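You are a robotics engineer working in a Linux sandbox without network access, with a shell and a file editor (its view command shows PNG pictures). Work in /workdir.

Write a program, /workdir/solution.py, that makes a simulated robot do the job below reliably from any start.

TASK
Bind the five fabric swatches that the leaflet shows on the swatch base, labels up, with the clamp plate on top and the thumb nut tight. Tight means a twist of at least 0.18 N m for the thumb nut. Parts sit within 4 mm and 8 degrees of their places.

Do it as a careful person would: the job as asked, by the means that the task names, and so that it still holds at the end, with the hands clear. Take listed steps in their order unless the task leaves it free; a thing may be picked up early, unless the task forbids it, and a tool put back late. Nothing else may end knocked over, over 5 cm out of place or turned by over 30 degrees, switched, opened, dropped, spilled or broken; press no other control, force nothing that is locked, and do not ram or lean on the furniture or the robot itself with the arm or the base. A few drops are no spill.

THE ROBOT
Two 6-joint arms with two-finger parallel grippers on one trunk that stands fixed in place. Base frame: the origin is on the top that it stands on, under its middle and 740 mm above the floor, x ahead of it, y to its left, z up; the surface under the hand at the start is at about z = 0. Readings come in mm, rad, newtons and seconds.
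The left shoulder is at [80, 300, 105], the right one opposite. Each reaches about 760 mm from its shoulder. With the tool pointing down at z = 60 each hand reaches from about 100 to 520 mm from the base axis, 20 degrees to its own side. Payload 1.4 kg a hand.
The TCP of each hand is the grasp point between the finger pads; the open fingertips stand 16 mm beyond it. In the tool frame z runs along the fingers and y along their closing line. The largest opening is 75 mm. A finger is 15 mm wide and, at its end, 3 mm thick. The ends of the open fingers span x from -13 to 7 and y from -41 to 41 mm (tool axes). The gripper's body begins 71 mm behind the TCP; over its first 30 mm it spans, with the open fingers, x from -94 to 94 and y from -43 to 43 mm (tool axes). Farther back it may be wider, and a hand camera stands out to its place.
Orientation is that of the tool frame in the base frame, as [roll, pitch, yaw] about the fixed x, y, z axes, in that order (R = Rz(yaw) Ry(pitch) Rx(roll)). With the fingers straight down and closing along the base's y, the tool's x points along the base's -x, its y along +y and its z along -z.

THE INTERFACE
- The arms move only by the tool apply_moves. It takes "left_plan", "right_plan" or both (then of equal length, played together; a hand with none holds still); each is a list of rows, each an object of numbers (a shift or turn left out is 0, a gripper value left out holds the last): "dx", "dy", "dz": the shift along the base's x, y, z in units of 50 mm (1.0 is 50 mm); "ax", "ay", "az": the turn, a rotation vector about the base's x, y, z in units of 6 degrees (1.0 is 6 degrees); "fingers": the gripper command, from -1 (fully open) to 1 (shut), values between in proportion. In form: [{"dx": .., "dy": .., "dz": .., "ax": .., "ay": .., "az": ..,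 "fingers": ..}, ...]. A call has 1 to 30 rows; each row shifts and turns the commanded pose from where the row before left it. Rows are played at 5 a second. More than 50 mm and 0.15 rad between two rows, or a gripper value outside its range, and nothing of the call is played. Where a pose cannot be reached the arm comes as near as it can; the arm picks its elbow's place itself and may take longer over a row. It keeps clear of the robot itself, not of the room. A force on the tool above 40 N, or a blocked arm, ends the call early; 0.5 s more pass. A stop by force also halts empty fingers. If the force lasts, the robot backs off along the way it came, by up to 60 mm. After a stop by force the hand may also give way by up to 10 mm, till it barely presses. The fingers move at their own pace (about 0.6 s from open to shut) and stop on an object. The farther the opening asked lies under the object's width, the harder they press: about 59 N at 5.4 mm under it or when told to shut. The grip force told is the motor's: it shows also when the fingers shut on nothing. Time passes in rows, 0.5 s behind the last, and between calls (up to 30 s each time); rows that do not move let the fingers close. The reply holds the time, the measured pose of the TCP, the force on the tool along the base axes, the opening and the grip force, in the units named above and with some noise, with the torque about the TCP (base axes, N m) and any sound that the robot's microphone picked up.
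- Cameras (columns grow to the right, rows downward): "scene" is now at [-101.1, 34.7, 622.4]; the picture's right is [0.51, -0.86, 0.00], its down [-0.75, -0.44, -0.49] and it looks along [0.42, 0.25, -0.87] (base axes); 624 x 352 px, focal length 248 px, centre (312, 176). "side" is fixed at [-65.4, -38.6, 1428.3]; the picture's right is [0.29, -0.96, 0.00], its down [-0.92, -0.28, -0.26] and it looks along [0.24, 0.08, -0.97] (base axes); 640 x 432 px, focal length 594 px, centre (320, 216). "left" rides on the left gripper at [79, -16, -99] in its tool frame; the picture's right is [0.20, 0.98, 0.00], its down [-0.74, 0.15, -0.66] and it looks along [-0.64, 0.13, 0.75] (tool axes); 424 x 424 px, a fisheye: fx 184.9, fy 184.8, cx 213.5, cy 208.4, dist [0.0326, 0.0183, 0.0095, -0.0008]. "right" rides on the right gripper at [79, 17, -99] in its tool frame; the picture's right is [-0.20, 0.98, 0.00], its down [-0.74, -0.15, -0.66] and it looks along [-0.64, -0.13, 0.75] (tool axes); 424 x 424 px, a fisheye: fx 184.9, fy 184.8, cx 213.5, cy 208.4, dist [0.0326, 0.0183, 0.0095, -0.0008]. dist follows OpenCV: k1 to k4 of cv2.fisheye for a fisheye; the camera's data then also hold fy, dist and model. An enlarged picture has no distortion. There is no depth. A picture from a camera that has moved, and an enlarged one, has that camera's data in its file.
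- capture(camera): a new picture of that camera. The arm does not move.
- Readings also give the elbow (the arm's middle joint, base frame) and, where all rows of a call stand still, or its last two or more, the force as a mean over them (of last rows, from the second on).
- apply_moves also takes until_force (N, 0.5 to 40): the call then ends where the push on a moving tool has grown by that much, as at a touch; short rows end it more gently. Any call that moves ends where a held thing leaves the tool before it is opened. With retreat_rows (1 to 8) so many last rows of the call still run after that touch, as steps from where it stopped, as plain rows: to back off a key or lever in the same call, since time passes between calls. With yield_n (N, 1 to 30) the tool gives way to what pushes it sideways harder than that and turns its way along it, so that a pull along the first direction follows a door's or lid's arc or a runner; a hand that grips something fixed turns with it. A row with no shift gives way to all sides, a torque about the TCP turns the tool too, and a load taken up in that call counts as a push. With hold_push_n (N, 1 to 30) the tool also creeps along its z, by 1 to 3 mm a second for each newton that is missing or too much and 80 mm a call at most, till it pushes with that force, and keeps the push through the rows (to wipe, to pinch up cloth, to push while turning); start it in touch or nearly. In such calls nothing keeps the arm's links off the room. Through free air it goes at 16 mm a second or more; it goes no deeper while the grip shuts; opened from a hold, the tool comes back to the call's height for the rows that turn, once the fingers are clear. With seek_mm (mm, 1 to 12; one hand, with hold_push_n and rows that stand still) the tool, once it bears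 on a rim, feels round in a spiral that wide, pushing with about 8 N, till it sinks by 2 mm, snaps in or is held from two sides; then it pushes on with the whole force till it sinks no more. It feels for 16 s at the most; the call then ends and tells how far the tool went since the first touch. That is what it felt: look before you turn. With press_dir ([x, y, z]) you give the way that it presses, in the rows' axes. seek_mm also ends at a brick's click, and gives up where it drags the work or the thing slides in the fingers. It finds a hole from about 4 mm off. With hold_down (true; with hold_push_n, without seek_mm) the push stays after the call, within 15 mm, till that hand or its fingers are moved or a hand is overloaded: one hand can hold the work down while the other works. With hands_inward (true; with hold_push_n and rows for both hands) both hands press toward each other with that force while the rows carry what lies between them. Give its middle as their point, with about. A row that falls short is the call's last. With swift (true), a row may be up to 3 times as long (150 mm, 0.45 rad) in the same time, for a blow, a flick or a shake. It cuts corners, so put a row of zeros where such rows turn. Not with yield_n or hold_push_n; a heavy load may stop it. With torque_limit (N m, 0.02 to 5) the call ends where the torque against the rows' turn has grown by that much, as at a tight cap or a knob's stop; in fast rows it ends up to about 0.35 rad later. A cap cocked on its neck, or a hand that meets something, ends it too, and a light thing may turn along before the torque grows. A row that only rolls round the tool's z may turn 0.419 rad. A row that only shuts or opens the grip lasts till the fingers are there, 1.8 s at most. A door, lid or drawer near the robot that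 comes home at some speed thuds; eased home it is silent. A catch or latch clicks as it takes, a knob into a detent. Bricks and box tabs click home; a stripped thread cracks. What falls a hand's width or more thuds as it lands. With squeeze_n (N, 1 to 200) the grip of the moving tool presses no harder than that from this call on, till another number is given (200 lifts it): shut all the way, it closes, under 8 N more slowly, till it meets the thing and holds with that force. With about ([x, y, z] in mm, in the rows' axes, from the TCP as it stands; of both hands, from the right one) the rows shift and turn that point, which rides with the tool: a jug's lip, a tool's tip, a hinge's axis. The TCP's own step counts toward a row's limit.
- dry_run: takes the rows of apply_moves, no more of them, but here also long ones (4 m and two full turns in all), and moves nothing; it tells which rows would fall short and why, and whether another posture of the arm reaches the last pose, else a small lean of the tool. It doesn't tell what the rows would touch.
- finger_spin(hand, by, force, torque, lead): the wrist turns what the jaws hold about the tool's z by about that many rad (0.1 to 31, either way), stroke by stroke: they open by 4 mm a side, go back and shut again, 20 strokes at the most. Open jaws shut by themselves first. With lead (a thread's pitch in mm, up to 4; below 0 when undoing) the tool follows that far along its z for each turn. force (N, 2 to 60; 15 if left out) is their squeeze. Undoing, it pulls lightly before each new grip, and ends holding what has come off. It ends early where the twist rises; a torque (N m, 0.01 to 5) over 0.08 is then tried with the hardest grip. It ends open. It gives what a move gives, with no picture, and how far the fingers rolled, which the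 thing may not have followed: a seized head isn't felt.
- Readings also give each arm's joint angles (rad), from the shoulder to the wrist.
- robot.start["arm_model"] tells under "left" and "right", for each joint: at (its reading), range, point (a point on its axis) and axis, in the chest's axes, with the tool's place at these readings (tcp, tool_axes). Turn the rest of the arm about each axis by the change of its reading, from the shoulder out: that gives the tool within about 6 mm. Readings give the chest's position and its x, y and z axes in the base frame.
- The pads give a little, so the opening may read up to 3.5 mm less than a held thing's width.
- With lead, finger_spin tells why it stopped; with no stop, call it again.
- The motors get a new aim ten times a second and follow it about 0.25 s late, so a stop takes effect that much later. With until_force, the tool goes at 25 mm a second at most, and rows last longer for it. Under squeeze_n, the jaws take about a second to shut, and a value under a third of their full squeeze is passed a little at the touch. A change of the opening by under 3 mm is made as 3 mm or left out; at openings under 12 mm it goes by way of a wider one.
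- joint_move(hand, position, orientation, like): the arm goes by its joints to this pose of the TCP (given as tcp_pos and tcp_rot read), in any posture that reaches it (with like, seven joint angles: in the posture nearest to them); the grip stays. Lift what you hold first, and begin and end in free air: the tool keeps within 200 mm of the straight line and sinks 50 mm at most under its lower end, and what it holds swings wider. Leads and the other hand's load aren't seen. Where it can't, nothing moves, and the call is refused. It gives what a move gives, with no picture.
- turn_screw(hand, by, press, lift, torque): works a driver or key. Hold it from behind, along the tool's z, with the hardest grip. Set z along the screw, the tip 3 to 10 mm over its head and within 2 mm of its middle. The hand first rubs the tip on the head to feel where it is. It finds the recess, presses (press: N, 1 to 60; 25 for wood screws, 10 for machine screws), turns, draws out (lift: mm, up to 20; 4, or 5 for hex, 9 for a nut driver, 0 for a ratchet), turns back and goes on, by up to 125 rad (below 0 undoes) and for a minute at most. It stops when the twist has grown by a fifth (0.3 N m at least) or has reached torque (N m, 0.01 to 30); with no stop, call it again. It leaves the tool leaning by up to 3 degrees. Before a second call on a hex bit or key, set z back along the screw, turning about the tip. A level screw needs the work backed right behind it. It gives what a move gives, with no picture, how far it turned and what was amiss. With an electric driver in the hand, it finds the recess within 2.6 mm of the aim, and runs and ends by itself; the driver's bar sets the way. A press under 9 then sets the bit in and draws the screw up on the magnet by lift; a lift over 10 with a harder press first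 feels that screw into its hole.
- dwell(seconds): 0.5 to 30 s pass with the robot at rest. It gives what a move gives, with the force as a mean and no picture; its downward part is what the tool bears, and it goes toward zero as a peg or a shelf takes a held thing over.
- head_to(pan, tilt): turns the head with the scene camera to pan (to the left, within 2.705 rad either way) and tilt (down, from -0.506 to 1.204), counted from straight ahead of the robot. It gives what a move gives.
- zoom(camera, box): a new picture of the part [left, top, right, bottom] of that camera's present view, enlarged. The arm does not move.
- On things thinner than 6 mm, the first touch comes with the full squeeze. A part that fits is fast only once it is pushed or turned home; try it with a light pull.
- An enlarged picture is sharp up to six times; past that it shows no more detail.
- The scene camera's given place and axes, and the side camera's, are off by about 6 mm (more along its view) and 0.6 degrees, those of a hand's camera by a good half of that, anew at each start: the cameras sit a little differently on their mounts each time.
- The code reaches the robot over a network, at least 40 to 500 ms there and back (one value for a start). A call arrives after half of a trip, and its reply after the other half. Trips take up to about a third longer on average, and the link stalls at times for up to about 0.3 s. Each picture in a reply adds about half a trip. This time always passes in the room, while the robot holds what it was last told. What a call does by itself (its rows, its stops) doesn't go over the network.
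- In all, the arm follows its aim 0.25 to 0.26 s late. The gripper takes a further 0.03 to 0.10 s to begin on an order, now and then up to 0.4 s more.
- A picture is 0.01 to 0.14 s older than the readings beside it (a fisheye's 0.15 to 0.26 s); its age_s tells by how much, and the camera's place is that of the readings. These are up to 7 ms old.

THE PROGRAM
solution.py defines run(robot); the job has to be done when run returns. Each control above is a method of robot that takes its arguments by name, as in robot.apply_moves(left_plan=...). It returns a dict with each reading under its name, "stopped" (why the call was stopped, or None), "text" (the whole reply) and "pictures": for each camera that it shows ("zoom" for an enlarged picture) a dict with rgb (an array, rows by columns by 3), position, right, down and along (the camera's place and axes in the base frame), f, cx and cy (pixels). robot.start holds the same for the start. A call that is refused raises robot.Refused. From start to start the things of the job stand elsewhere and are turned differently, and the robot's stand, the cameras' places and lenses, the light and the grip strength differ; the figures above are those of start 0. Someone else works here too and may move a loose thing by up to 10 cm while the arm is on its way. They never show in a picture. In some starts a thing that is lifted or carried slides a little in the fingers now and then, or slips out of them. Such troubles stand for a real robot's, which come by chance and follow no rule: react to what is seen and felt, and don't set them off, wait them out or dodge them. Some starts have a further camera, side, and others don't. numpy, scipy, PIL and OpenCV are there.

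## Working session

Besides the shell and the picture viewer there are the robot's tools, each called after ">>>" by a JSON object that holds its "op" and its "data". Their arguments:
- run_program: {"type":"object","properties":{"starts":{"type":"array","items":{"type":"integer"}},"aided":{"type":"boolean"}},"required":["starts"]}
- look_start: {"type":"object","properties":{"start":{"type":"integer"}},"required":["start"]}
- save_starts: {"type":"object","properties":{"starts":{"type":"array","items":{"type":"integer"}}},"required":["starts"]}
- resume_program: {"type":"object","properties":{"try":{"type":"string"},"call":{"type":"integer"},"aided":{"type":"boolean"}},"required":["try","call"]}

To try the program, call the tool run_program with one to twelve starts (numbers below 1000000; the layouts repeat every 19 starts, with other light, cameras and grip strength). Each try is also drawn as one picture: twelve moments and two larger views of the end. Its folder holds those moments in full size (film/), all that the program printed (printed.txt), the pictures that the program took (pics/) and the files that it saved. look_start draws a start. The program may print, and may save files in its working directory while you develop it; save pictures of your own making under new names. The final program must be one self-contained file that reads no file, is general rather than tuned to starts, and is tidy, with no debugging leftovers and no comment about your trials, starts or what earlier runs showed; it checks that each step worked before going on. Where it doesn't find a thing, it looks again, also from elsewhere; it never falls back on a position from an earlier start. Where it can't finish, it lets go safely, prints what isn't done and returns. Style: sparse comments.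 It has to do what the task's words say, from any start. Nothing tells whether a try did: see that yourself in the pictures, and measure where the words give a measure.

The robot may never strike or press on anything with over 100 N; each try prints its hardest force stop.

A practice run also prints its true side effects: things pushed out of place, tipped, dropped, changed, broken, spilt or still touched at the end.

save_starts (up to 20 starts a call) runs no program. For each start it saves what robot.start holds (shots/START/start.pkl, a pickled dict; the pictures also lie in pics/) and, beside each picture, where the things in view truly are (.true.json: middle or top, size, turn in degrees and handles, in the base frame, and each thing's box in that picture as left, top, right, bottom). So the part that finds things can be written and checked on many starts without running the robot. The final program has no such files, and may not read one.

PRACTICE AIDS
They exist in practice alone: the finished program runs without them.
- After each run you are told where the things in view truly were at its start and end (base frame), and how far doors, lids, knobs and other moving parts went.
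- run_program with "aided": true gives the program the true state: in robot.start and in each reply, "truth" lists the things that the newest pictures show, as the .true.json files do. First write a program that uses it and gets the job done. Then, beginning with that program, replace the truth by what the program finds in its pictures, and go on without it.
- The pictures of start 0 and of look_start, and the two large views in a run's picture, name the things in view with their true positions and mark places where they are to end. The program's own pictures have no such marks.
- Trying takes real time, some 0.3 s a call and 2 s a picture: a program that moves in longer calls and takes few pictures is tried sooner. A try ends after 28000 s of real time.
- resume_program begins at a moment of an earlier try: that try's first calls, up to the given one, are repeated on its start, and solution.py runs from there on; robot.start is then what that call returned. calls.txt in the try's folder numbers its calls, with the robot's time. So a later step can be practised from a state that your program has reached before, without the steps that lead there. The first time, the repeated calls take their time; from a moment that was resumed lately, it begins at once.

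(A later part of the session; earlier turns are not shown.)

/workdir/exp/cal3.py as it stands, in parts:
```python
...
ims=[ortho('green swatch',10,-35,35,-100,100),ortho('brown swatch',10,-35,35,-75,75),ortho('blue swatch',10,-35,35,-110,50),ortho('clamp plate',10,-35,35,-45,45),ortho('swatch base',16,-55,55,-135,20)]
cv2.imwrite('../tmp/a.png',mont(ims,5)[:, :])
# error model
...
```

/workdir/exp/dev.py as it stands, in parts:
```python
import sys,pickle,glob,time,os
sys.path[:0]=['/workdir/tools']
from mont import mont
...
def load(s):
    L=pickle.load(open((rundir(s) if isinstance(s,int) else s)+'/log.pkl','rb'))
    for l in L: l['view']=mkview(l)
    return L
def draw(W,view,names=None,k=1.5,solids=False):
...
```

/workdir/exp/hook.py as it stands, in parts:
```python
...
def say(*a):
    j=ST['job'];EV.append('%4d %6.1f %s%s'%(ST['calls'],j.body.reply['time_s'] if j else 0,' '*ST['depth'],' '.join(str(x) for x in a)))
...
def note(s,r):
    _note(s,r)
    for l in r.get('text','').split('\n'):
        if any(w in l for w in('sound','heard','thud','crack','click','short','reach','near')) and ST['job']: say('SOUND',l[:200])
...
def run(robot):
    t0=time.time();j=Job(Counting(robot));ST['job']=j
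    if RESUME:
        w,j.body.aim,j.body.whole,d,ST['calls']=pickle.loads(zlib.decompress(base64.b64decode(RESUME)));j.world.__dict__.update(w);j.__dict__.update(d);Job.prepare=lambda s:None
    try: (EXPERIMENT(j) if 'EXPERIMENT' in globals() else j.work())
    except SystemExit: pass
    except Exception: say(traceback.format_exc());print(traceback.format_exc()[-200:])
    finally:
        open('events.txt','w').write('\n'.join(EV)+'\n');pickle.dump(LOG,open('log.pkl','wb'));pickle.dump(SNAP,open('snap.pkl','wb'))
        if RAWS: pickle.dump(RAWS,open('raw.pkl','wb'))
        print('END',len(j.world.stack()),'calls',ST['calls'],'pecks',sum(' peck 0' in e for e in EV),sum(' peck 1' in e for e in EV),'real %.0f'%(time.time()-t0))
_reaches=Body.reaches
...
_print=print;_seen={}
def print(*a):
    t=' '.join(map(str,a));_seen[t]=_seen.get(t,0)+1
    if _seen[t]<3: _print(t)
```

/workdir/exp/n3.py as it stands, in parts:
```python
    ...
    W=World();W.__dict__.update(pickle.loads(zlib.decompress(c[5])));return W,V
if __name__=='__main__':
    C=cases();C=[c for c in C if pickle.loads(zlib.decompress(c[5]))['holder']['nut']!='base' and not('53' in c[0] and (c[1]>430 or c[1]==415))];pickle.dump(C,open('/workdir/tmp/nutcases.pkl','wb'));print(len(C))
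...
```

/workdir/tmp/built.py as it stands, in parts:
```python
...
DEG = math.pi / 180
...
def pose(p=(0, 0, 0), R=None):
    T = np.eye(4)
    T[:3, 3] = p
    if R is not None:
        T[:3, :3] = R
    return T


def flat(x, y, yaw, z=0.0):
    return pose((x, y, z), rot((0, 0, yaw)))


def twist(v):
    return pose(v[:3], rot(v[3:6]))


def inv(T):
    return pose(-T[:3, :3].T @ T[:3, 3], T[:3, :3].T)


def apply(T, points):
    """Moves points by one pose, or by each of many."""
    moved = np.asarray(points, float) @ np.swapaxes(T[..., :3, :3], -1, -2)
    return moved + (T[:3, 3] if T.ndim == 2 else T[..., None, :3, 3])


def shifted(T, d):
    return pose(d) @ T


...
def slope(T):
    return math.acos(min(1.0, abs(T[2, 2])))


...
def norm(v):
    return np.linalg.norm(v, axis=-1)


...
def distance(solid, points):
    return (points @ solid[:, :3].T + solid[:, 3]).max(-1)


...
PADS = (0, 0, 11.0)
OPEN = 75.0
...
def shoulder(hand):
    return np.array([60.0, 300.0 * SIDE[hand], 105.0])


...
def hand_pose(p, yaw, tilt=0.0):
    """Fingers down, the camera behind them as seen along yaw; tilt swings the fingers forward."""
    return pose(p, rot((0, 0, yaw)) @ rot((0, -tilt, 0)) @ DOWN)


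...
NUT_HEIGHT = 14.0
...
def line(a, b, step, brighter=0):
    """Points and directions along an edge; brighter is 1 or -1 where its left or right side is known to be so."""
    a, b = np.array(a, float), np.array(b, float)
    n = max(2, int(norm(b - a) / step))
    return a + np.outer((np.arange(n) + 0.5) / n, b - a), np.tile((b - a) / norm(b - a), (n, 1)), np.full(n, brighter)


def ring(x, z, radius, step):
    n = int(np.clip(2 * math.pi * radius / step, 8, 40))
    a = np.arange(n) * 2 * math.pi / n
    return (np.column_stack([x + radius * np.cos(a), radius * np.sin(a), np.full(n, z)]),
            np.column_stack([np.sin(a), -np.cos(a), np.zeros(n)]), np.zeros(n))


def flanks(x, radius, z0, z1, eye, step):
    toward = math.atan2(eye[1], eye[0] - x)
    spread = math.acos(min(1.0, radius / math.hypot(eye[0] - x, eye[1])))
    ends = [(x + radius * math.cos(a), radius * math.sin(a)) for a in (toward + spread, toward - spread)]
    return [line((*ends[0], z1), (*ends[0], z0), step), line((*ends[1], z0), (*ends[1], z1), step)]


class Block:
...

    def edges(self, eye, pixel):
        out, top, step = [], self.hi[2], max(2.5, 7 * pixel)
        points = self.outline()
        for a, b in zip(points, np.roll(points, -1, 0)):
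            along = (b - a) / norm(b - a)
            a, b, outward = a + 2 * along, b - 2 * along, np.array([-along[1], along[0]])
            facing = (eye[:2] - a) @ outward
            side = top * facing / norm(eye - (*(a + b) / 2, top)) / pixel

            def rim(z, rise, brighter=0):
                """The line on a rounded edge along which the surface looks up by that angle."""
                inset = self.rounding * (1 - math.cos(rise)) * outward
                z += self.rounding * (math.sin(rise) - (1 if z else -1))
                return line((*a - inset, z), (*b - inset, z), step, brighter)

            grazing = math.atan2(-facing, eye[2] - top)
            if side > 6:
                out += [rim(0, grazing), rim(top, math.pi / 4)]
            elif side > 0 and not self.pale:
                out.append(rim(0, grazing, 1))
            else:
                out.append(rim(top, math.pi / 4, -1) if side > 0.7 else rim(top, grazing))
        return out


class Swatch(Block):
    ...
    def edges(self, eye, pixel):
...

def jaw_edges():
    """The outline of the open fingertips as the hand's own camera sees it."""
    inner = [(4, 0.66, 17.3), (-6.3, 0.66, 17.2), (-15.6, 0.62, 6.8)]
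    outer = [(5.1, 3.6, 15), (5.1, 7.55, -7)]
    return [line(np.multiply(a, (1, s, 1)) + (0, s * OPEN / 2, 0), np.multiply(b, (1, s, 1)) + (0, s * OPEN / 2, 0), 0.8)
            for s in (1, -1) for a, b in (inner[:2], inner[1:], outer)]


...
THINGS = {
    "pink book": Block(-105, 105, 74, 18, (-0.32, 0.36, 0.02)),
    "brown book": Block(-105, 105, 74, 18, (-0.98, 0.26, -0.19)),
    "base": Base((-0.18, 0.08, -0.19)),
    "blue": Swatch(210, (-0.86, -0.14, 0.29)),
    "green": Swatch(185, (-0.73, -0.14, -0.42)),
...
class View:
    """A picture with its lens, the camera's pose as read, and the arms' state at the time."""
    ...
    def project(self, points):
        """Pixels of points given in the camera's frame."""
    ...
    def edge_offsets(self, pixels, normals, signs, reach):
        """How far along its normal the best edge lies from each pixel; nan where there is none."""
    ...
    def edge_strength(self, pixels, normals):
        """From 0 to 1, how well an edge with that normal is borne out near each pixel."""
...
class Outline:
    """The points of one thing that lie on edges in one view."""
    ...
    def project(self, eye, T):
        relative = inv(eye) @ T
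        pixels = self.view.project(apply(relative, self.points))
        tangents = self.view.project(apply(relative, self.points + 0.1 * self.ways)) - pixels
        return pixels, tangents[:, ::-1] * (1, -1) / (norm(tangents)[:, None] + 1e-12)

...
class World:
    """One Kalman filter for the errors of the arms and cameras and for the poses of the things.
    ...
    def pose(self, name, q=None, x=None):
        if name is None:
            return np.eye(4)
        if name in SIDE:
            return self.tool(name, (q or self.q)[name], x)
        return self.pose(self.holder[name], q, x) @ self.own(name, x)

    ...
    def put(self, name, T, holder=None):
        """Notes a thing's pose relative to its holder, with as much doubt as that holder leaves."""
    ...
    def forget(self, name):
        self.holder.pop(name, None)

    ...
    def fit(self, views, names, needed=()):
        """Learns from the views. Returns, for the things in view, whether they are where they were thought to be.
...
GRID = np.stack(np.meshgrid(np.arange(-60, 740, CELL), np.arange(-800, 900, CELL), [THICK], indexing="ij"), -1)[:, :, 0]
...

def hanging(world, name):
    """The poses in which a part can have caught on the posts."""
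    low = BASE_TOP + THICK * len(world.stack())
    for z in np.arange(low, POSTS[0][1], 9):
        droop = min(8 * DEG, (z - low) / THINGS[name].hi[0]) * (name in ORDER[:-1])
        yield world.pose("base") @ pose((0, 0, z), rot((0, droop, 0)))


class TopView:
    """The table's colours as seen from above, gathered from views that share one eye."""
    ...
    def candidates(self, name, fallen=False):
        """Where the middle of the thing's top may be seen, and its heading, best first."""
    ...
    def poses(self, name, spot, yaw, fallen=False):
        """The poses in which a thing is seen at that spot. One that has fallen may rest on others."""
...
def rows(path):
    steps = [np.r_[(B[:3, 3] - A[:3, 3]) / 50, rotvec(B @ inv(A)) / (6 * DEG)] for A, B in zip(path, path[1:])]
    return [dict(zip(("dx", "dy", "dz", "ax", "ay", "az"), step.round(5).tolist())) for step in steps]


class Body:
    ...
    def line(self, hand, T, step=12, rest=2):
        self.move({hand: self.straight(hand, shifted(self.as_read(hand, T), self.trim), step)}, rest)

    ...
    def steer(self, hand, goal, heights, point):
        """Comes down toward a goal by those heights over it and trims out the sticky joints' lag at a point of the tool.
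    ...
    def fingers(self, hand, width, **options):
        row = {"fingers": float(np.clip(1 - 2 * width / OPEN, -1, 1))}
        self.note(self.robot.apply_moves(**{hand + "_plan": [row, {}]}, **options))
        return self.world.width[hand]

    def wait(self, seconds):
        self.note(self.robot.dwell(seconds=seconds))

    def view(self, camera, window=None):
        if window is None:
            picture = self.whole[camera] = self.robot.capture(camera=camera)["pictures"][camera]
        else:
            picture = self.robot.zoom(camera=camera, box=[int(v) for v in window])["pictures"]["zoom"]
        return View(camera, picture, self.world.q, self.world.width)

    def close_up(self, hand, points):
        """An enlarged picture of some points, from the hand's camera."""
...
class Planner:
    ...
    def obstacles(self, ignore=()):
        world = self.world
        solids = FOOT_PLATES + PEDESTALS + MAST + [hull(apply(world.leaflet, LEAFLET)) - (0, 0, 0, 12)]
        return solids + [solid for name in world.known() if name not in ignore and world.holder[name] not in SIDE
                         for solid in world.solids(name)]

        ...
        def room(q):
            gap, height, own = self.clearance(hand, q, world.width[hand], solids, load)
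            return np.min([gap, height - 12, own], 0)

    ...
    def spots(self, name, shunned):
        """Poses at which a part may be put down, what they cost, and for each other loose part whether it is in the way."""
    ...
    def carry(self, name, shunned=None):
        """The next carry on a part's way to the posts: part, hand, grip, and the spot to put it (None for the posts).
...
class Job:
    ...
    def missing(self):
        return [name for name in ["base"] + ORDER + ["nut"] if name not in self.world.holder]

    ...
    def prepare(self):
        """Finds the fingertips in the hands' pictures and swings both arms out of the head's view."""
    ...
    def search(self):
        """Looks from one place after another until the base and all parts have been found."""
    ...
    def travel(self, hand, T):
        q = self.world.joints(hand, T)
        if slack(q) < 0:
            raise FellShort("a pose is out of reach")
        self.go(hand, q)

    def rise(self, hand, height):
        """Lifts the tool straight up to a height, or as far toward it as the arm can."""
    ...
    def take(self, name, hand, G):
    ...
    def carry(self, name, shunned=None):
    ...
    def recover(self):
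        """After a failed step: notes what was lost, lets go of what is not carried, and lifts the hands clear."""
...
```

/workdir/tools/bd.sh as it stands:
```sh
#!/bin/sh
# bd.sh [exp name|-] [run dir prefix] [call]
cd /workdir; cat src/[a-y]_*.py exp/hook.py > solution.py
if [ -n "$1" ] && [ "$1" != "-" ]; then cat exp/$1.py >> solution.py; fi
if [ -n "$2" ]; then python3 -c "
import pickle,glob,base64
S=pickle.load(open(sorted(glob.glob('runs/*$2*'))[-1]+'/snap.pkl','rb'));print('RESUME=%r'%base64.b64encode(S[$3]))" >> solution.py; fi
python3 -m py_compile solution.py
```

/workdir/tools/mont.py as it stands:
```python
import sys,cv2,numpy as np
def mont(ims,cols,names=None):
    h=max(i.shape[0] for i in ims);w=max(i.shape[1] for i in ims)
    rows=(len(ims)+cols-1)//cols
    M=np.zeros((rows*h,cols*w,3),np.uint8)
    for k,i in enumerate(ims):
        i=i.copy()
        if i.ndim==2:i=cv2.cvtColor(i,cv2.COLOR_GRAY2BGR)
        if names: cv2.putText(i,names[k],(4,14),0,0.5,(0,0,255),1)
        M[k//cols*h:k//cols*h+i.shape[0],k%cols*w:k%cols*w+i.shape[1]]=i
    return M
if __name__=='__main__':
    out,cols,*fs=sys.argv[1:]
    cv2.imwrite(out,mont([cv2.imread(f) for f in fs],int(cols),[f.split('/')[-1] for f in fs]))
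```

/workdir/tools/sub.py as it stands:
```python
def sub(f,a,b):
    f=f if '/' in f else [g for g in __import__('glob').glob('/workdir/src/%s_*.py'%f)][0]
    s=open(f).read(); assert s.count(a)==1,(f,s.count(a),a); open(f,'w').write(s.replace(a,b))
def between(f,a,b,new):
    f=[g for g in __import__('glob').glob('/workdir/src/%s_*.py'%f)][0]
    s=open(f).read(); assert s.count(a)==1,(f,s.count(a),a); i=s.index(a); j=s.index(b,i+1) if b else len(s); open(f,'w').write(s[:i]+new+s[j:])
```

View /workdir/tmp/a.png

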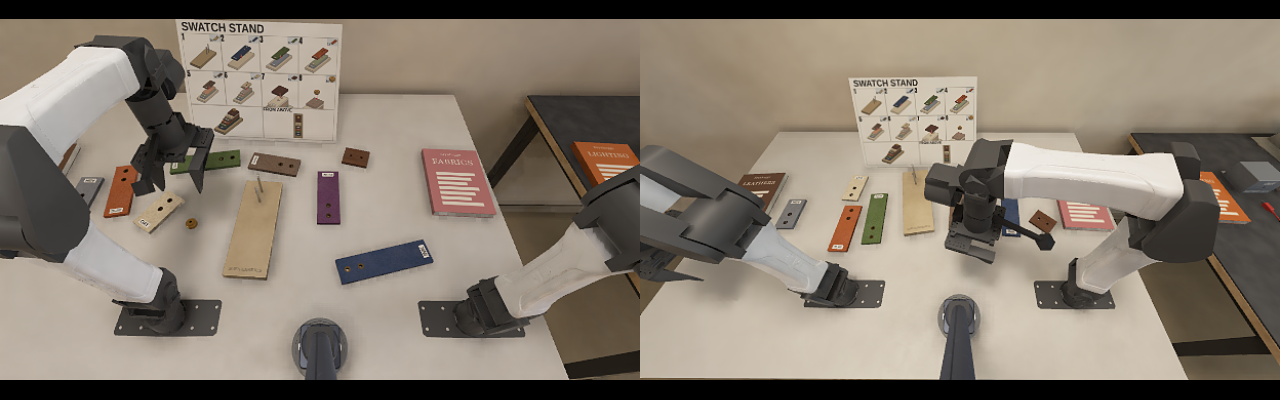

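```bash
cd /workdir; python3 - <<'E'
import sys;sys.path.insert(0,'/workdir/tools')
from sub import *
between('b','''    def edges(self, eye, pixel):
        step = max(1.5, 4 * pixel)''','def jaw_edges','''    def edges(self, eye, pixel):
        step, out = max(1.5, 4 * pixel), []
        hub = eye[2] < 0.5 * norm(eye[:2])
        for z, radius, up in [(4.1, 12.7, -1), (NUT_HEIGHT - 0.6, 12.7, 1)] + [(0, 8, -1)] * int(hub):
            points, ways, signs = ring(0, z, radius, step)
            facing = (points[:, :2] * (eye[:2] - points[:, :2])).sum(1) > 0
            out.append([part[facing != (up * (eye[2] - z) > 0)] for part in (points, ways, signs)])
        if norm(eye[:2]) > 26:
            out += flanks(0, 12.8, 5, NUT_HEIGHT - 2, eye, step)
        if pixel < 0.9 and abs(eye[2] - 7) > 0.2 * norm(eye[:2]):
            out.append(ring(0, NUT_HEIGHT * (eye[2] > 7), 3.25, step))
        return [edge for edge in out if len(edge[0])]


''')
sub('a',"math.acos(min(1.0, abs(T[2, 2])))","math.acos(np.clip(T[2, 2], -1, 1))")
sub('d','''def hanging(''','''def tumbled(T):
    """The poses of a nut that stands at T on its hub, on its head or on its rim."""
    rims = [flat(0, 0, yaw, 12.7) @ twist((-8, 0, 0, 0, math.pi / 2, 0)) for yaw in np.arange(0, 360, 15) * DEG]
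    return [T @ turn for turn in [np.eye(4), twist((0, 0, NUT_HEIGHT, math.pi, 0, 0))] + rims]


def hanging(''')
E
cat > exp/n1.py <<'E'
from dev import *
import zlib
def mk(d):
    v=View.__new__(View);v.__dict__.update(d);v.smooth=cv2.GaussianBlur(v.rgb.astype(np.float32),(0,0),0.7);v.tensor=None;return v
ims=[]
for f in sorted(glob.glob('../runs/040_start*/drops.pkl')):
  for t,(v,z),w in pickle.load(open(f,'rb')):
    W=World();W.__dict__.update(pickle.loads(zlib.decompress(w)));v,z=mk(v),mk(z)
    tv=TopView(W,[v]);c=list(tv.candidates('nut',True));tv.views=[z]
    if not c: print('no cand');continue
    spot=min(c,key=lambda s:norm(s[0][:2]-t['centre'][:2]))[0];res=[];x0,P0=W.x.copy(),W.P.copy();t0=time.time()
    T0=next(tv.poses('nut',spot,0))
    for k,T in enumerate(tumbled(T0)):
        W.x,W.P=x0.copy(),P0.copy();W.put('nut',T);ok=W.fit([z],['nut'],['nut']).get('nut')
        if ok:
            eye=W.eye(z);T=W.pose('nut');o=Outline(z,'nut',THINGS['nut'].edges(apply(inv(T),eye[:3,3]),.6));px,n=o.project(eye,T);s=z.edge_strength(px,n)
            e=z.edge_offsets(px,n,o.signs,2.5)
            res.append((round(float(s.mean()),2),k,len(s),round(float((abs(e)<1.6).mean()),2),draw(W,z,['nut'],1)))
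    res.sort(key=lambda r:-r[0]);print(t['centre'],len(c),(T0[:2,3]-t['centre'][:2]).round(),[r[:4] for r in res[:6]],'%.1fs'%(time.time()-t0))
    ims.append(cv2.resize((res[0][4] if res else z.rgb[:,:,::-1])[110:314,110:314],(204,204)))
ims+=[ims[0]*0]*(-len(ims)%6)
cv2.imwrite('../tmp/a.png',np.vstack([np.hstack(ims[i:i+6]) for i in range(0,len(ims),6)]))
E
cd exp; OMP_NUM_THREADS=1 python3 n1.py
```

```text
[181.0, -112.0, 13.0] 1 [3. 4.] [(0.38, 24, 55, 0.91), (0.38, 25, 56, 0.82), (0.32, 13, 54, 0.67), (0.3, 1, 56, 0.73), (0.3, 12, 55, 0.73), (0.28, 4, 55, 0.64)] 2.5s
[181.0, -112.0, 13.0] 1 [5. 6.] [(0.37, 23, 55, 0.78), (0.37, 24, 55, 0.82), (0.37, 25, 55, 0.84), (0.28, 13, 47, 0.62), (0.25, 12, 55, 0.69), (0.21, 2, 47, 0.53)] 2.7s
[168.0, -63.0, 13.0] 1 [5. 5.] [(0.39, 22, 47, 0.91), (0.38, 23, 47, 0.94), (0.38, 24, 47, 0.94), (0.38, 25, 47, 0.89), (0.34, 11, 47, 0.85), (0.31, 12, 47, 0.72)] 2.5s
[168.0, -63.0, 13.0] 1 [6. 8.] [(0.36, 23, 55, 0.85), (0.36, 24, 55, 0.85), (0.31, 22, 55, 0.6), (0.27, 11, 55, 0.73), (0.26, 12, 47, 0.6), (0.23, 21, 45, 0.53)] 2.6s
[99.0, -100.0, 13.0] 1 [3. 7.] [(0.42, 12, 47, 0.83), (0.39, 24, 47, 0.89), (0.38, 11, 47, 0.68), (0.38, 25, 47, 0.72), (0.36, 23, 47, 0.77), (0.35, 1, 55, 0.73)] 2.5s
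[99.0, -100.0, 13.0] 1 [4. 4.] [(0.38, 24, 55, 0.85), (0.37, 25, 55, 0.75), (0.36, 23, 55, 0.84), (0.27, 12, 55, 0.65), (0.25, 7, 55, 0.65), (0.24, 11, 47, 0.62)] 2.6s
[126.0, -127.0, 13.0] 1 [5. 4.] [(0.39, 24, 47, 0.96), (0.38, 23, 47, 0.94), (0.36, 11, 47, 0.89), (0.36, 12, 47, 0.87), (0.35, 22, 47, 0.85), (0.33, 10, 47, 0.72)] 2.2s
[126.0, -127.0, 13.0] 1 [3. 6.] [(0.38, 24, 55, 0.85), (0.37, 23, 55, 0.82), (0.32, 22, 55, 0.64), (0.31, 12, 47, 0.72), (0.29, 25, 47, 0.79), (0.27, 11, 55, 0.6)] 2.6s
[112.0, -105.0, 7.0] 1 [5. 9.] [(0.62, 0, 45, 0.78), (0.52, 1, 56, 0.75), (0.36, 17, 55, 0.6), (0.35, 4, 47, 0.62), (0.31, 3, 47, 0.6), (0.29, 15, 55, 0.55)] 2.6s
[112.0, -105.0, 7.0] 1 [1. 5.] [(0.47, 0, 45, 0.91), (0.38, 1, 55, 0.73), (0.2, 25, 47, 0.53)] 2.6s
[164.0, -123.0, 7.0] 1 [-6. -2.] [(0.53, 0, 45, 0.78), (0.48, 1, 56, 0.73), (0.39, 16, 55, 0.65), (0.38, 2, 55, 0.62), (0.38, 3, 55, 0.64), (0.38, 4, 55, 0.69)] 2.7s
no cand
[169.0, -57.0, 7.0] 1 [-5. -4.] [(0.48, 0, 45, 0.8), (0.44, 1, 56, 0.79), (0.42, 17, 45, 0.62), (0.41, 5, 55, 0.65), (0.41, 7, 55, 0.58), (0.4, 18, 45, 0.53)] 2.8s
[169.0, -57.0, 7.0] 1 [-1. -4.] [(0.46, 0, 45, 0.73), (0.4, 1, 56, 0.68), (0.36, 9, 55, 0.49), (0.35, 5, 56, 0.66), (0.34, 20, 45, 0.53), (0.34, 21, 45, 0.58)] 2.7s
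no cand
[96.0, -95.0, 7.0] 1 [-7. -1.] [(0.5, 0, 45, 0.84), (0.43, 1, 56, 0.62), (0.34, 6, 55, 0.6), (0.34, 13, 54, 0.61), (0.34, 25, 55, 0.55), (0.32, 2, 56, 0.52)] 2.8s
[165.0, -74.0, 7.0] 1 [-4. -1.] [(0.49, 0, 45, 0.96), (0.39, 1, 55, 0.71), (0.23, 25, 47, 0.53), (0.22, 10, 47, 0.55), (0.2, 24, 47, 0.57), (0.19, 23, 47, 0.53)] 2.5s
no cand
```

View /workdir/tmp/a.png

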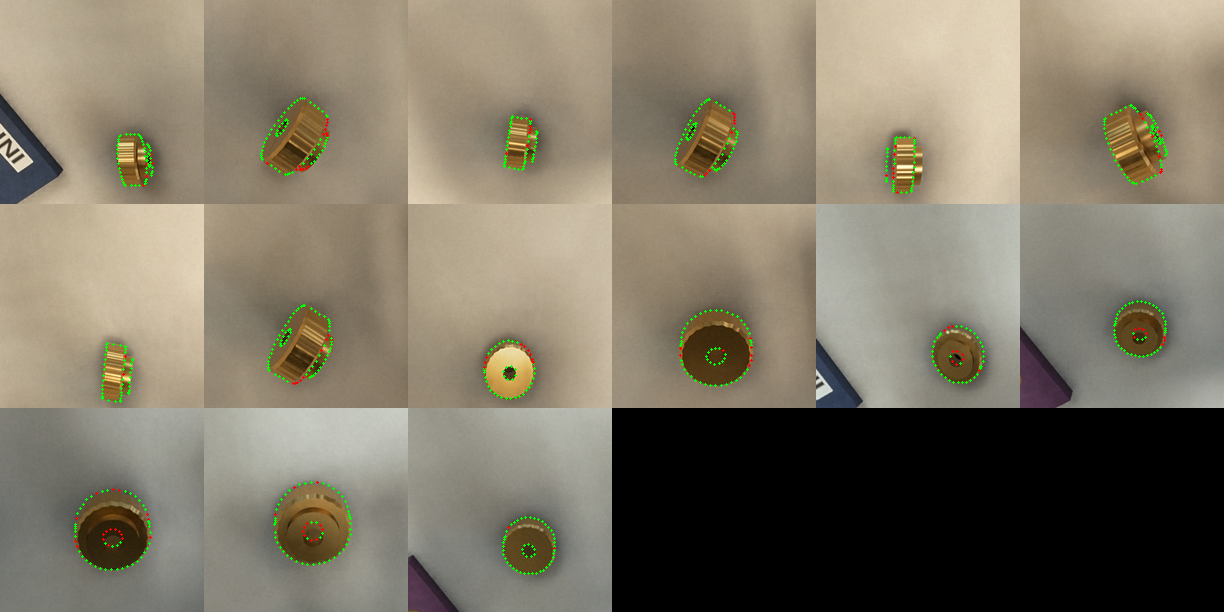

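```bash
cd /workdir; python3 - <<'E'
import cv2,numpy as np,glob
ims=[cv2.imread(sorted(glob.glob(f'runs/040_start{s}/pics/*.png'))[-1]) for s in (4,8)]
cv2.imwrite('tmp/a.png',np.hstack(ims))
E
ls runs/040_start4/pics | tail -4; tail -3 runs/040_start4/calls.txt
```

```text
039_zoom.json
039_zoom.png
055_left.json
055_left.png
46 61.2 s dwell
47 63.3 s apply_moves
48 63.4 s capture
```

View /workdir/tmp/a.png

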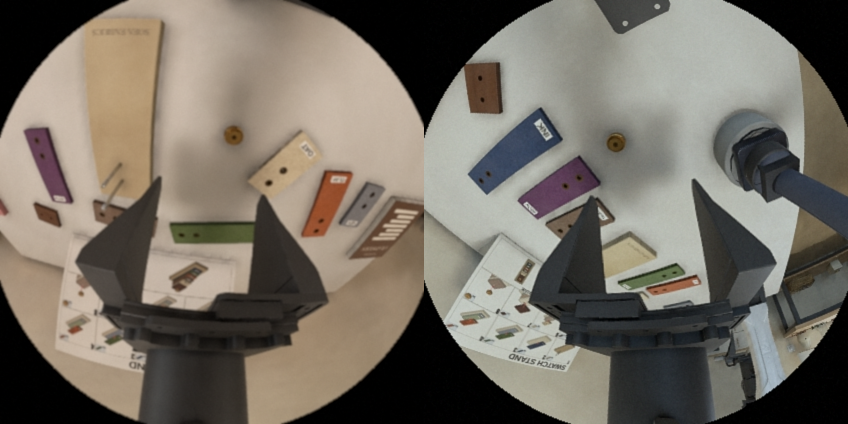

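```bash
cd /workdir; cat > exp/drop1.py <<'E'

def EXPERIMENT(j):
    W,B=j.world,j.body;rng=np.random.default_rng(int(time.time()*1e6)%2**30);D=[]
    j.prepare()
    for _ in range(4):
        try:
            if j.missing(): j.search()
            n,h,G,spot=j.planner.carry('nut',[]);j.take(n,h,G);break
        except Failed: j.recover()
    P,c,_=j.planner.spots('nut',[]);P=P[(abs(norm(P[:,:2,3]-shoulder(h)[:2])-270)<50)&(P[:,0,3]>100)]
    pts=P[:,:3,3]+(0,0,3);room=np.min([distance(s,pts) for s in j.planner.obstacles()],0);p=P[room.argmax(),:3,3];say('place',p,room.max())
    d=p-shoulder(h);az=math.atan2(d[1],d[0])
    cap=B.robot.capture
    try:
      for k in range(9):
        z=rng.uniform(50,100);a=rng.uniform(0,6.3);u=np.array([math.cos(a),math.sin(a),0]);s=(12,25)[k%2]
        T=hand_pose(p+(0,0,z)-u*2*s,az+rng.uniform(-.5,.5),8*DEG);j.travel(h,T)
        R=rows([B.aim[h]]+[shifted(B.aim[h],u*s*i) for i in (1,2,3,3,3)]);R[0]['fingers']=-1
        B.note(B.robot.apply_moves(**{h+'_plan':R}));B.aim[h]=B.read[h] if B.reply['stopped'] else shifted(B.aim[h],u*3*s);W.forget('nut');B.fingers(h,OPEN);B.wait(1)
        for i in range(4):
            j.travel(h,hand_pose(p+(0,0,135),az+.5*i*(-1)**i,10*DEG))
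            t=[t for t in cap(camera=h)['truth'] if 'nut' in t['name']]
            if t: break
        if not t: say('gone');break
        t=t[0];c=np.array(t['centre']);say('drop',k,'speed',s,'z %.0f'%z,c,t['yaw'],'moved %.0f'%norm((c-p)[:2]))
        for i in range(2):
            if i: j.travel(h,hand_pose(c*(1,1,0)+(0,0,75),az+rng.uniform(-1,1)))
            v=B.view(h);W.fit([v],THINGS);zv=B.close_up(h,c[None])
            D.append((t,[{k:x for k,x in w.__dict__.items() if k not in('smooth','tensor')} for w in (v,zv)],zlib.compress(pickle.dumps(W.__dict__))))
        g=hand_pose((c[0],c[1],18),az+rng.uniform(-.5,.5));B.fingers(h,45);B.line(h,shifted(g,(0,0,25)));B.steer(h,g,(18,10,4,0),PADS);w=B.fingers(h,0,squeeze_n=200);j.rise(h,70)
        if w<8: say('missed');break
    except Failed as e: say('FAIL',e)
    pickle.dump(D,open('drops.pkl','wb'));_print('\n'.join(e for e in EV if 'drop' in e or 'gone' in e or 'miss' in e or 'FAIL' in e))
E
sed -i "s/'real %.0f'%(time.time()-t0))/'real %.0f'%(time.time()-t0),'MB',__import__('resource').getrusage(0).ru_maxrss>>10)/" exp/hook.py
tools/bd.sh drop1
```

```text
(no output)
```

>>> {"op": "run_program", "data": {"starts": [2,4,7,10,20,27], "aided": true}}

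```text
start 2: the program ran to its end; ended at 109 s after 133 calls; force stops 0; side effects: none; picture: runs/041_start2/film.png
truly, at the start (base frame, mm): swatch base middle [360.0, 34.0, 44.0], turned -93.0 degrees; blue swatch middle [389.0, -299.0, 5.0], turned -93.0 degrees; green swatch middle [275.0, 149.0, 5.0], turned -91.0 degrees; orange swatch middle [405.0, 357.0, 5.0], turned -95.0 degrees; brown swatch middle [363.0, -74.0, 5.0], turned -83.0 degrees; cream swatch middle [279.0, 253.0, 5.0], turned -86.0 degrees; clamp plate middle [104.0, -116.0, 5.0], turned 144.0 degrees; purple swatch middle [354.0, -170.0, 5.0], turned 90.0 degrees; grey swatch middle [354.0, 450.0, 5.0], turned 90.0 degrees; pink catalogue middle [404.0, -505.0, 9.0], turned -93.0 degrees; brown catalogue middle [414.0, 605.0, 9.0], turned -86.0 degrees; leaflet middle [634.0, -22.0, 133.0], turned -81.0 degrees
truly, at the end (base frame, mm): 
 133  108.8 gone
END 0 calls 133 pecks 0 0 real 92 MB 284

start 4: the program ran to its end; ended at 84 s after 73 calls; force stops 0; side effects: none; picture: runs/041_start4/film.png
truly, at the start (base frame, mm): swatch base middle [265.0, 152.0, 44.0], turned -94.0 degrees; blue swatch middle [179.0, -141.0, 5.0], turned 14.0 degrees; green swatch middle [469.0, 316.0, 5.0], turned -170.0 degrees; orange swatch middle [372.0, 509.0, 5.0], turned -80.0 degrees; brown swatch middle [461.0, 126.0, 5.0], turned 168.0 degrees; cream swatch middle [306.0, 394.0, 5.0], turned -121.0 degrees; clamp plate middle [488.0, -99.0, 5.0], turned -15.0 degrees; thumb nut middle [218.0, 53.0, 7.0], turned 169.0 degrees; pink catalogue middle [404.0, -355.0, 9.0], turned -93.0 degrees; leaflet middle [650.0,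 160.0, 133.0], turned -93.0 degrees; purple swatch middle [354.0, -20.0, 5.0], turned 90.0 degrees; grey swatch middle [354.0, 600.0, 5.0], turned 90.0 degrees
truly, at the end (base frame, mm): 
  48   50.1 drop 0 speed 12 z 99 [402. 276.   7.] 12.0 moved 119
  73   83.9 gone
END 0 calls 73 pecks 0 0 real 74 MB 285

start 7: the program ran to its end; ended at 113 s after 75 calls; force stops 0; side effects: none; picture: runs/041_start7/film.png
truly, at the start (base frame, mm): swatch base middle [368.0, 3.0, 44.0], turned -91.0 degrees; blue swatch middle [481.0, -178.0, 5.0], turned 179.0 degrees; green swatch middle [174.0, 176.0, 5.0], turned -158.0 degrees; orange swatch middle [354.0, 321.0, 5.0], turned -91.0 degrees; brown swatch middle [304.0, -120.0, 5.0], turned -99.0 degrees; cream swatch middle [425.0, 178.0, 5.0], turned -87.0 degrees; clamp plate middle [525.0, -383.0, 5.0], turned 57.0 degrees; thumb nut middle [361.0, -282.0, 7.0], turned -98.0 degrees; purple swatch middle [354.0, -220.0, 5.0], turned 90.0 degrees; grey swatch middle [354.0, 400.0, 5.0], turned 90.0 degrees; brown catalogue middle [414.0, 555.0, 9.0], turned -86.0 degrees; pink catalogue middle [404.0, -555.0, 9.0], turned -93.0 degrees; leaflet middle [649.0, 62.0, 133.0], turned -91.0 degrees
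truly, at the end (base frame, mm): 
  31   50.7 drop 0 speed 12 z 60 [ 250. -397.    7.] -32.0 moved 13
  50   74.6 drop 1 speed 25 z 91 [ 329. -355.    7.] 155.0 moved 76
  75  112.5 gone
END 0 calls 75 pecks 0 0 real 92 MB 284

start 10: the program ran to its end; ended at 123 s after 75 calls; force stops 0; side effects: none; picture: runs/041_start10/film.png
truly, at the start (base frame, mm): swatch base middle [344.0, 130.0, 44.0], turned -87.0 degrees; blue swatch middle [360.0, -193.0, 5.0], turned -89.0 degrees; green swatch middle [354.0, 230.0, 5.0], turned 90.0 degrees; orange swatch middle [206.0, 337.0, 5.0], turned -108.0 degrees; brown swatch middle [408.0, -30.0, 5.0], turned -86.0 degrees; cream swatch middle [440.0, 332.0, 5.0], turned 70.0 degrees; clamp plate middle [349.0, -308.0, 5.0], turned -144.0 degrees; thumb nut middle [566.0, -271.0, 7.0], turned 126.0 degrees; pink catalogue middle [404.0, -455.0, 9.0], turned -93.0 degrees; purple swatch middle [354.0, -120.0, 5.0], turned 90.0 degrees; grey swatch middle [354.0, 500.0, 5.0], turned 90.0 degrees; leaflet middle [623.0, -7.0, 133.0], turned -86.0 degrees; brown catalogue middle [414.0, 655.0, 9.0], turned -86.0 degrees
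truly, at the end (base frame, mm): 
  31   56.7 drop 0 speed 12 z 69 [ 179. -119.    7.] -152.0 moved 66
  50   84.0 drop 1 speed 25 z 89 [ 141. -117.    7.] 126.0 moved 63
  75  122.3 gone
END 0 calls 75 pecks 0 0 real 101 MB 284

start 20: the program ran to its end; ended at 67 s after 131 calls; force stops 0; side effects: none; picture: runs/041_start20/film.png
truly, at the start (base frame, mm): swatch base middle [392.0, 166.0, 44.0], turned -98.0 degrees; blue swatch middle [330.0, -156.0, 5.0], turned -91.0 degrees; green swatch middle [345.0, 281.0, 5.0], turned 85.0 degrees; orange swatch middle [322.0, 467.0, 5.0], turned -84.0 degrees; brown swatch middle [311.0, 39.0, 5.0], turned 75.0 degrees; cream swatch middle [334.0, 368.0, 5.0], turned -94.0 degrees; clamp plate middle [363.0, -270.0, 5.0], turned 83.0 degrees; thumb nut middle [217.0, -285.0, 7.0], turned -3.0 degrees; pink catalogue middle [404.0, -405.0, 9.0], turned -93.0 degrees; purple swatch middle [354.0, -70.0, 5.0], turned 90.0 degrees; grey swatch middle [354.0, 550.0, 5.0], turned 90.0 degrees; leaflet middle [665.0, 166.0, 133.0], turned -91.0 degrees; brown catalogue middle [414.0, 705.0, 9.0], turned -86.0 degrees
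truly, at the end (base frame, mm): swatch base middle [392.0, 166.0, 44.0], turned -98.0 degrees; blue swatch middle [330.0, -156.0, 5.0], turned -91.0 degrees; green swatch middle [345.0, 281.0, 5.0], turned 85.0 degrees; orange swatch middle [322.0, 467.0, 5.0], turned -84.0 degrees; brown swatch middle [311.0, 39.0, 5.0], turned 75.0 degrees; cream swatch middle [334.0, 368.0, 5.0], turned -94.0 degrees; clamp plate middle [363.0, -270.0, 5.0], turned 83.0 degrees; thumb nut middle [140.0, -74.0, 7.0], turned -62.0 degrees; purple swatch middle [354.0, -70.0, 5.0], turned 90.0 degrees; grey swatch middle [354.0, 550.0, 5.0], turned 90.0 degrees; brown catalogue middle [414.0, 705.0, 9.0], turned -86.0 degrees
 118   51.5 drop 0 speed 12 z 64 [149. -51.   7.] -73.0 moved 35
 131   66.5 missed
END 0 calls 131 pecks 0 0 real 71 MB 284

start 27: the program ran to its end; ended at 153 s after 324 calls; force stops 0; side effects: none; picture: runs/041_start27/film.png
truly, at the start (base frame, mm): swatch base middle [359.0, 145.0, 44.0], turned -80.0 degrees; blue swatch middle [332.0, -166.0, 5.0], turned -94.0 degrees; green swatch middle [292.0, 272.0, 5.0], turned 94.0 degrees; orange swatch middle [255.0, 356.0, 5.0], turned -91.0 degrees; brown swatch middle [315.0, 6.0, 5.0], turned -91.0 degrees; cream swatch middle [413.0, 371.0, 5.0], turned 84.0 degrees; clamp plate middle [278.0, -265.0, 5.0], turned 138.0 degrees; thumb nut middle [108.0, -155.0, 7.0], turned -58.0 degrees; pink catalogue middle [354.0, -405.0, 9.0], turned -93.0 degrees; leaflet middle [616.0, 153.0, 133.0], turned -88.0 degrees; purple swatch middle [304.0, -70.0, 5.0], turned 90.0 degrees; grey swatch middle [304.0, 550.0, 5.0], turned 90.0 degrees; brown catalogue middle [364.0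, 705.0, 9.0], turned -86.0 degrees
truly, at the end (base frame, mm): 
 123   37.8   FAIL the nut part has been moved
 261   76.1 drop 0 speed 12 z 99 [129.   0.   7.] -45.0 moved 77
 280   97.4 drop 1 speed 25 z 93 [ 169. -110.   13.] -30.0 moved 51
 299  120.1 drop 2 speed 12 z 69 [ 113. -118.    7.] 17.0 moved 44
 324  153.3 gone
END 0 calls 324 pecks 0 0 real 141 MB 284
```

```bash
cd /workdir/exp; cat > n2.py <<'E'
from dev import *
import zlib
def mk(d):
    v=View.__new__(View);v.__dict__.update(d);v.smooth=cv2.GaussianBlur(v.rgb.astype(np.float32),(0,0),0.7);v.tensor=None;return v
def data():
  for f in sorted(glob.glob('../runs/04[01]_start*/drops.pkl')):
    for t,(v,z),w in pickle.load(open(f,'rb')):
      W=World();W.__dict__.update(pickle.loads(zlib.decompress(w)));yield t,W,mk(v),mk(z)
if __name__=='__main__':
  ims=[]
  for i,(t,W,v,z) in enumerate(data()):
    p=z.project(apply(inv(W.eye(z)),t['centre']));im=cv2.getRectSubPix(z.rgb[:,:,::-1].copy(),(150,150),tuple(map(float,p)));cv2.putText(im,str(i),(2,14),0,.5,(0,0,255));ims.append(im)
    tv=TopView(W,[v]);c=list(tv.candidates('nut',True));cell=np.argwhere(norm(GRID[...,:2]-t['centre'][:2])<7);print(i,t['centre'],len(c),np.median(tv.colours[tuple(cell.T)],0))
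  ims+=[ims[0]*0]*(-len(ims)%9)
  cv2.imwrite('../tmp/a.png',np.vstack([np.hstack(ims[i:i+9]) for i in range(0,len(ims),9)]))
E
OMP_NUM_THREADS=1 python3 n2.py
```

```text
0 [181.0, -112.0, 13.0] 1 [-0.58  0.12 -0.35]
1 [181.0, -112.0, 13.0] 1 [-0.83  0.18 -0.4 ]
2 [168.0, -63.0, 13.0] 1 [-0.67  0.13 -0.33]
3 [168.0, -63.0, 13.0] 1 [-0.7   0.19 -0.4 ]
4 [99.0, -100.0, 13.0] 1 [-0.52  0.15 -0.33]
5 [99.0, -100.0, 13.0] 1 [-0.76  0.17 -0.43]
6 [126.0, -127.0, 13.0] 1 [-0.48  0.15 -0.36]
7 [126.0, -127.0, 13.0] 1 [-0.82  0.2  -0.41]
8 [112.0, -105.0, 7.0] 1 [ 0.06  0.02 -0.16]
9 [112.0, -105.0, 7.0] 1 [-1.38  0.26 -0.61]
10 [164.0, -123.0, 7.0] 1 [-1.09  0.25 -0.57]
11 [164.0, -123.0, 7.0] 0 [-1.84  0.28 -0.64]
12 [169.0, -57.0, 7.0] 1 [-1.11  0.27 -0.61]
13 [169.0, -57.0, 7.0] 1 [-1.73  0.28 -0.64]
14 [96.0, -95.0, 7.0] 0 [ 0.08  0.01 -0.1 ]
15 [96.0, -95.0, 7.0] 1 [-1.28  0.26 -0.58]
16 [165.0, -74.0, 7.0] 1 [-1.19  0.26 -0.6 ]
17 [165.0, -74.0, 7.0] 0 [-1.7   0.28 -0.65]
18 [179.0, -119.0, 7.0] 1 [-1.09  0.27 -0.59]
19 [179.0, -119.0, 7.0] 1 [-0.86  0.23 -0.53]
20 [141.0, -117.0, 7.0] 0 [-0.15  0.12 -0.37]
21 [141.0, -117.0, 7.0] 0 [-1.64  0.28 -0.67]
22 [149.0, -51.0, 7.0] 1 [-0.8   0.1  -0.13]
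23 [149.0, -51.0, 7.0] 1 [-0.79  0.16 -0.27]
24 [129.0, 0.0, 7.0] 1 [-1.01  0.28 -0.57]
25 [129.0, 0.0, 7.0] 1 [-1.1   0.26 -0.57]
26 [169.0, -110.0, 13.0] 1 [-1.    0.25 -0.48]
27 [169.0, -110.0, 13.0] 1 [-0.86  0.21 -0.43]
28 [113.0, -118.0, 7.0] 1 [-0.11  0.09 -0.38]
29 [113.0, -118.0, 7.0] 1 [-1.45  0.29 -0.64]
30 [402.0, 276.0, 7.0] 1 [-0.99  0.24 -0.49]
31 [402.0, 276.0, 7.0] 1 [-0.65  0.14 -0.22]
32 [250.0, -397.0, 7.0] 1 [-0.8   0.23 -0.5 ]
33 [250.0, -397.0, 7.0] 1 [-1.01  0.23 -0.54]
34 [329.0, -355.0, 7.0] 1 [-0.71  0.21 -0.49]
35 [329.0, -355.0, 7.0] 1 [-1.    0.23 -0.54]
```

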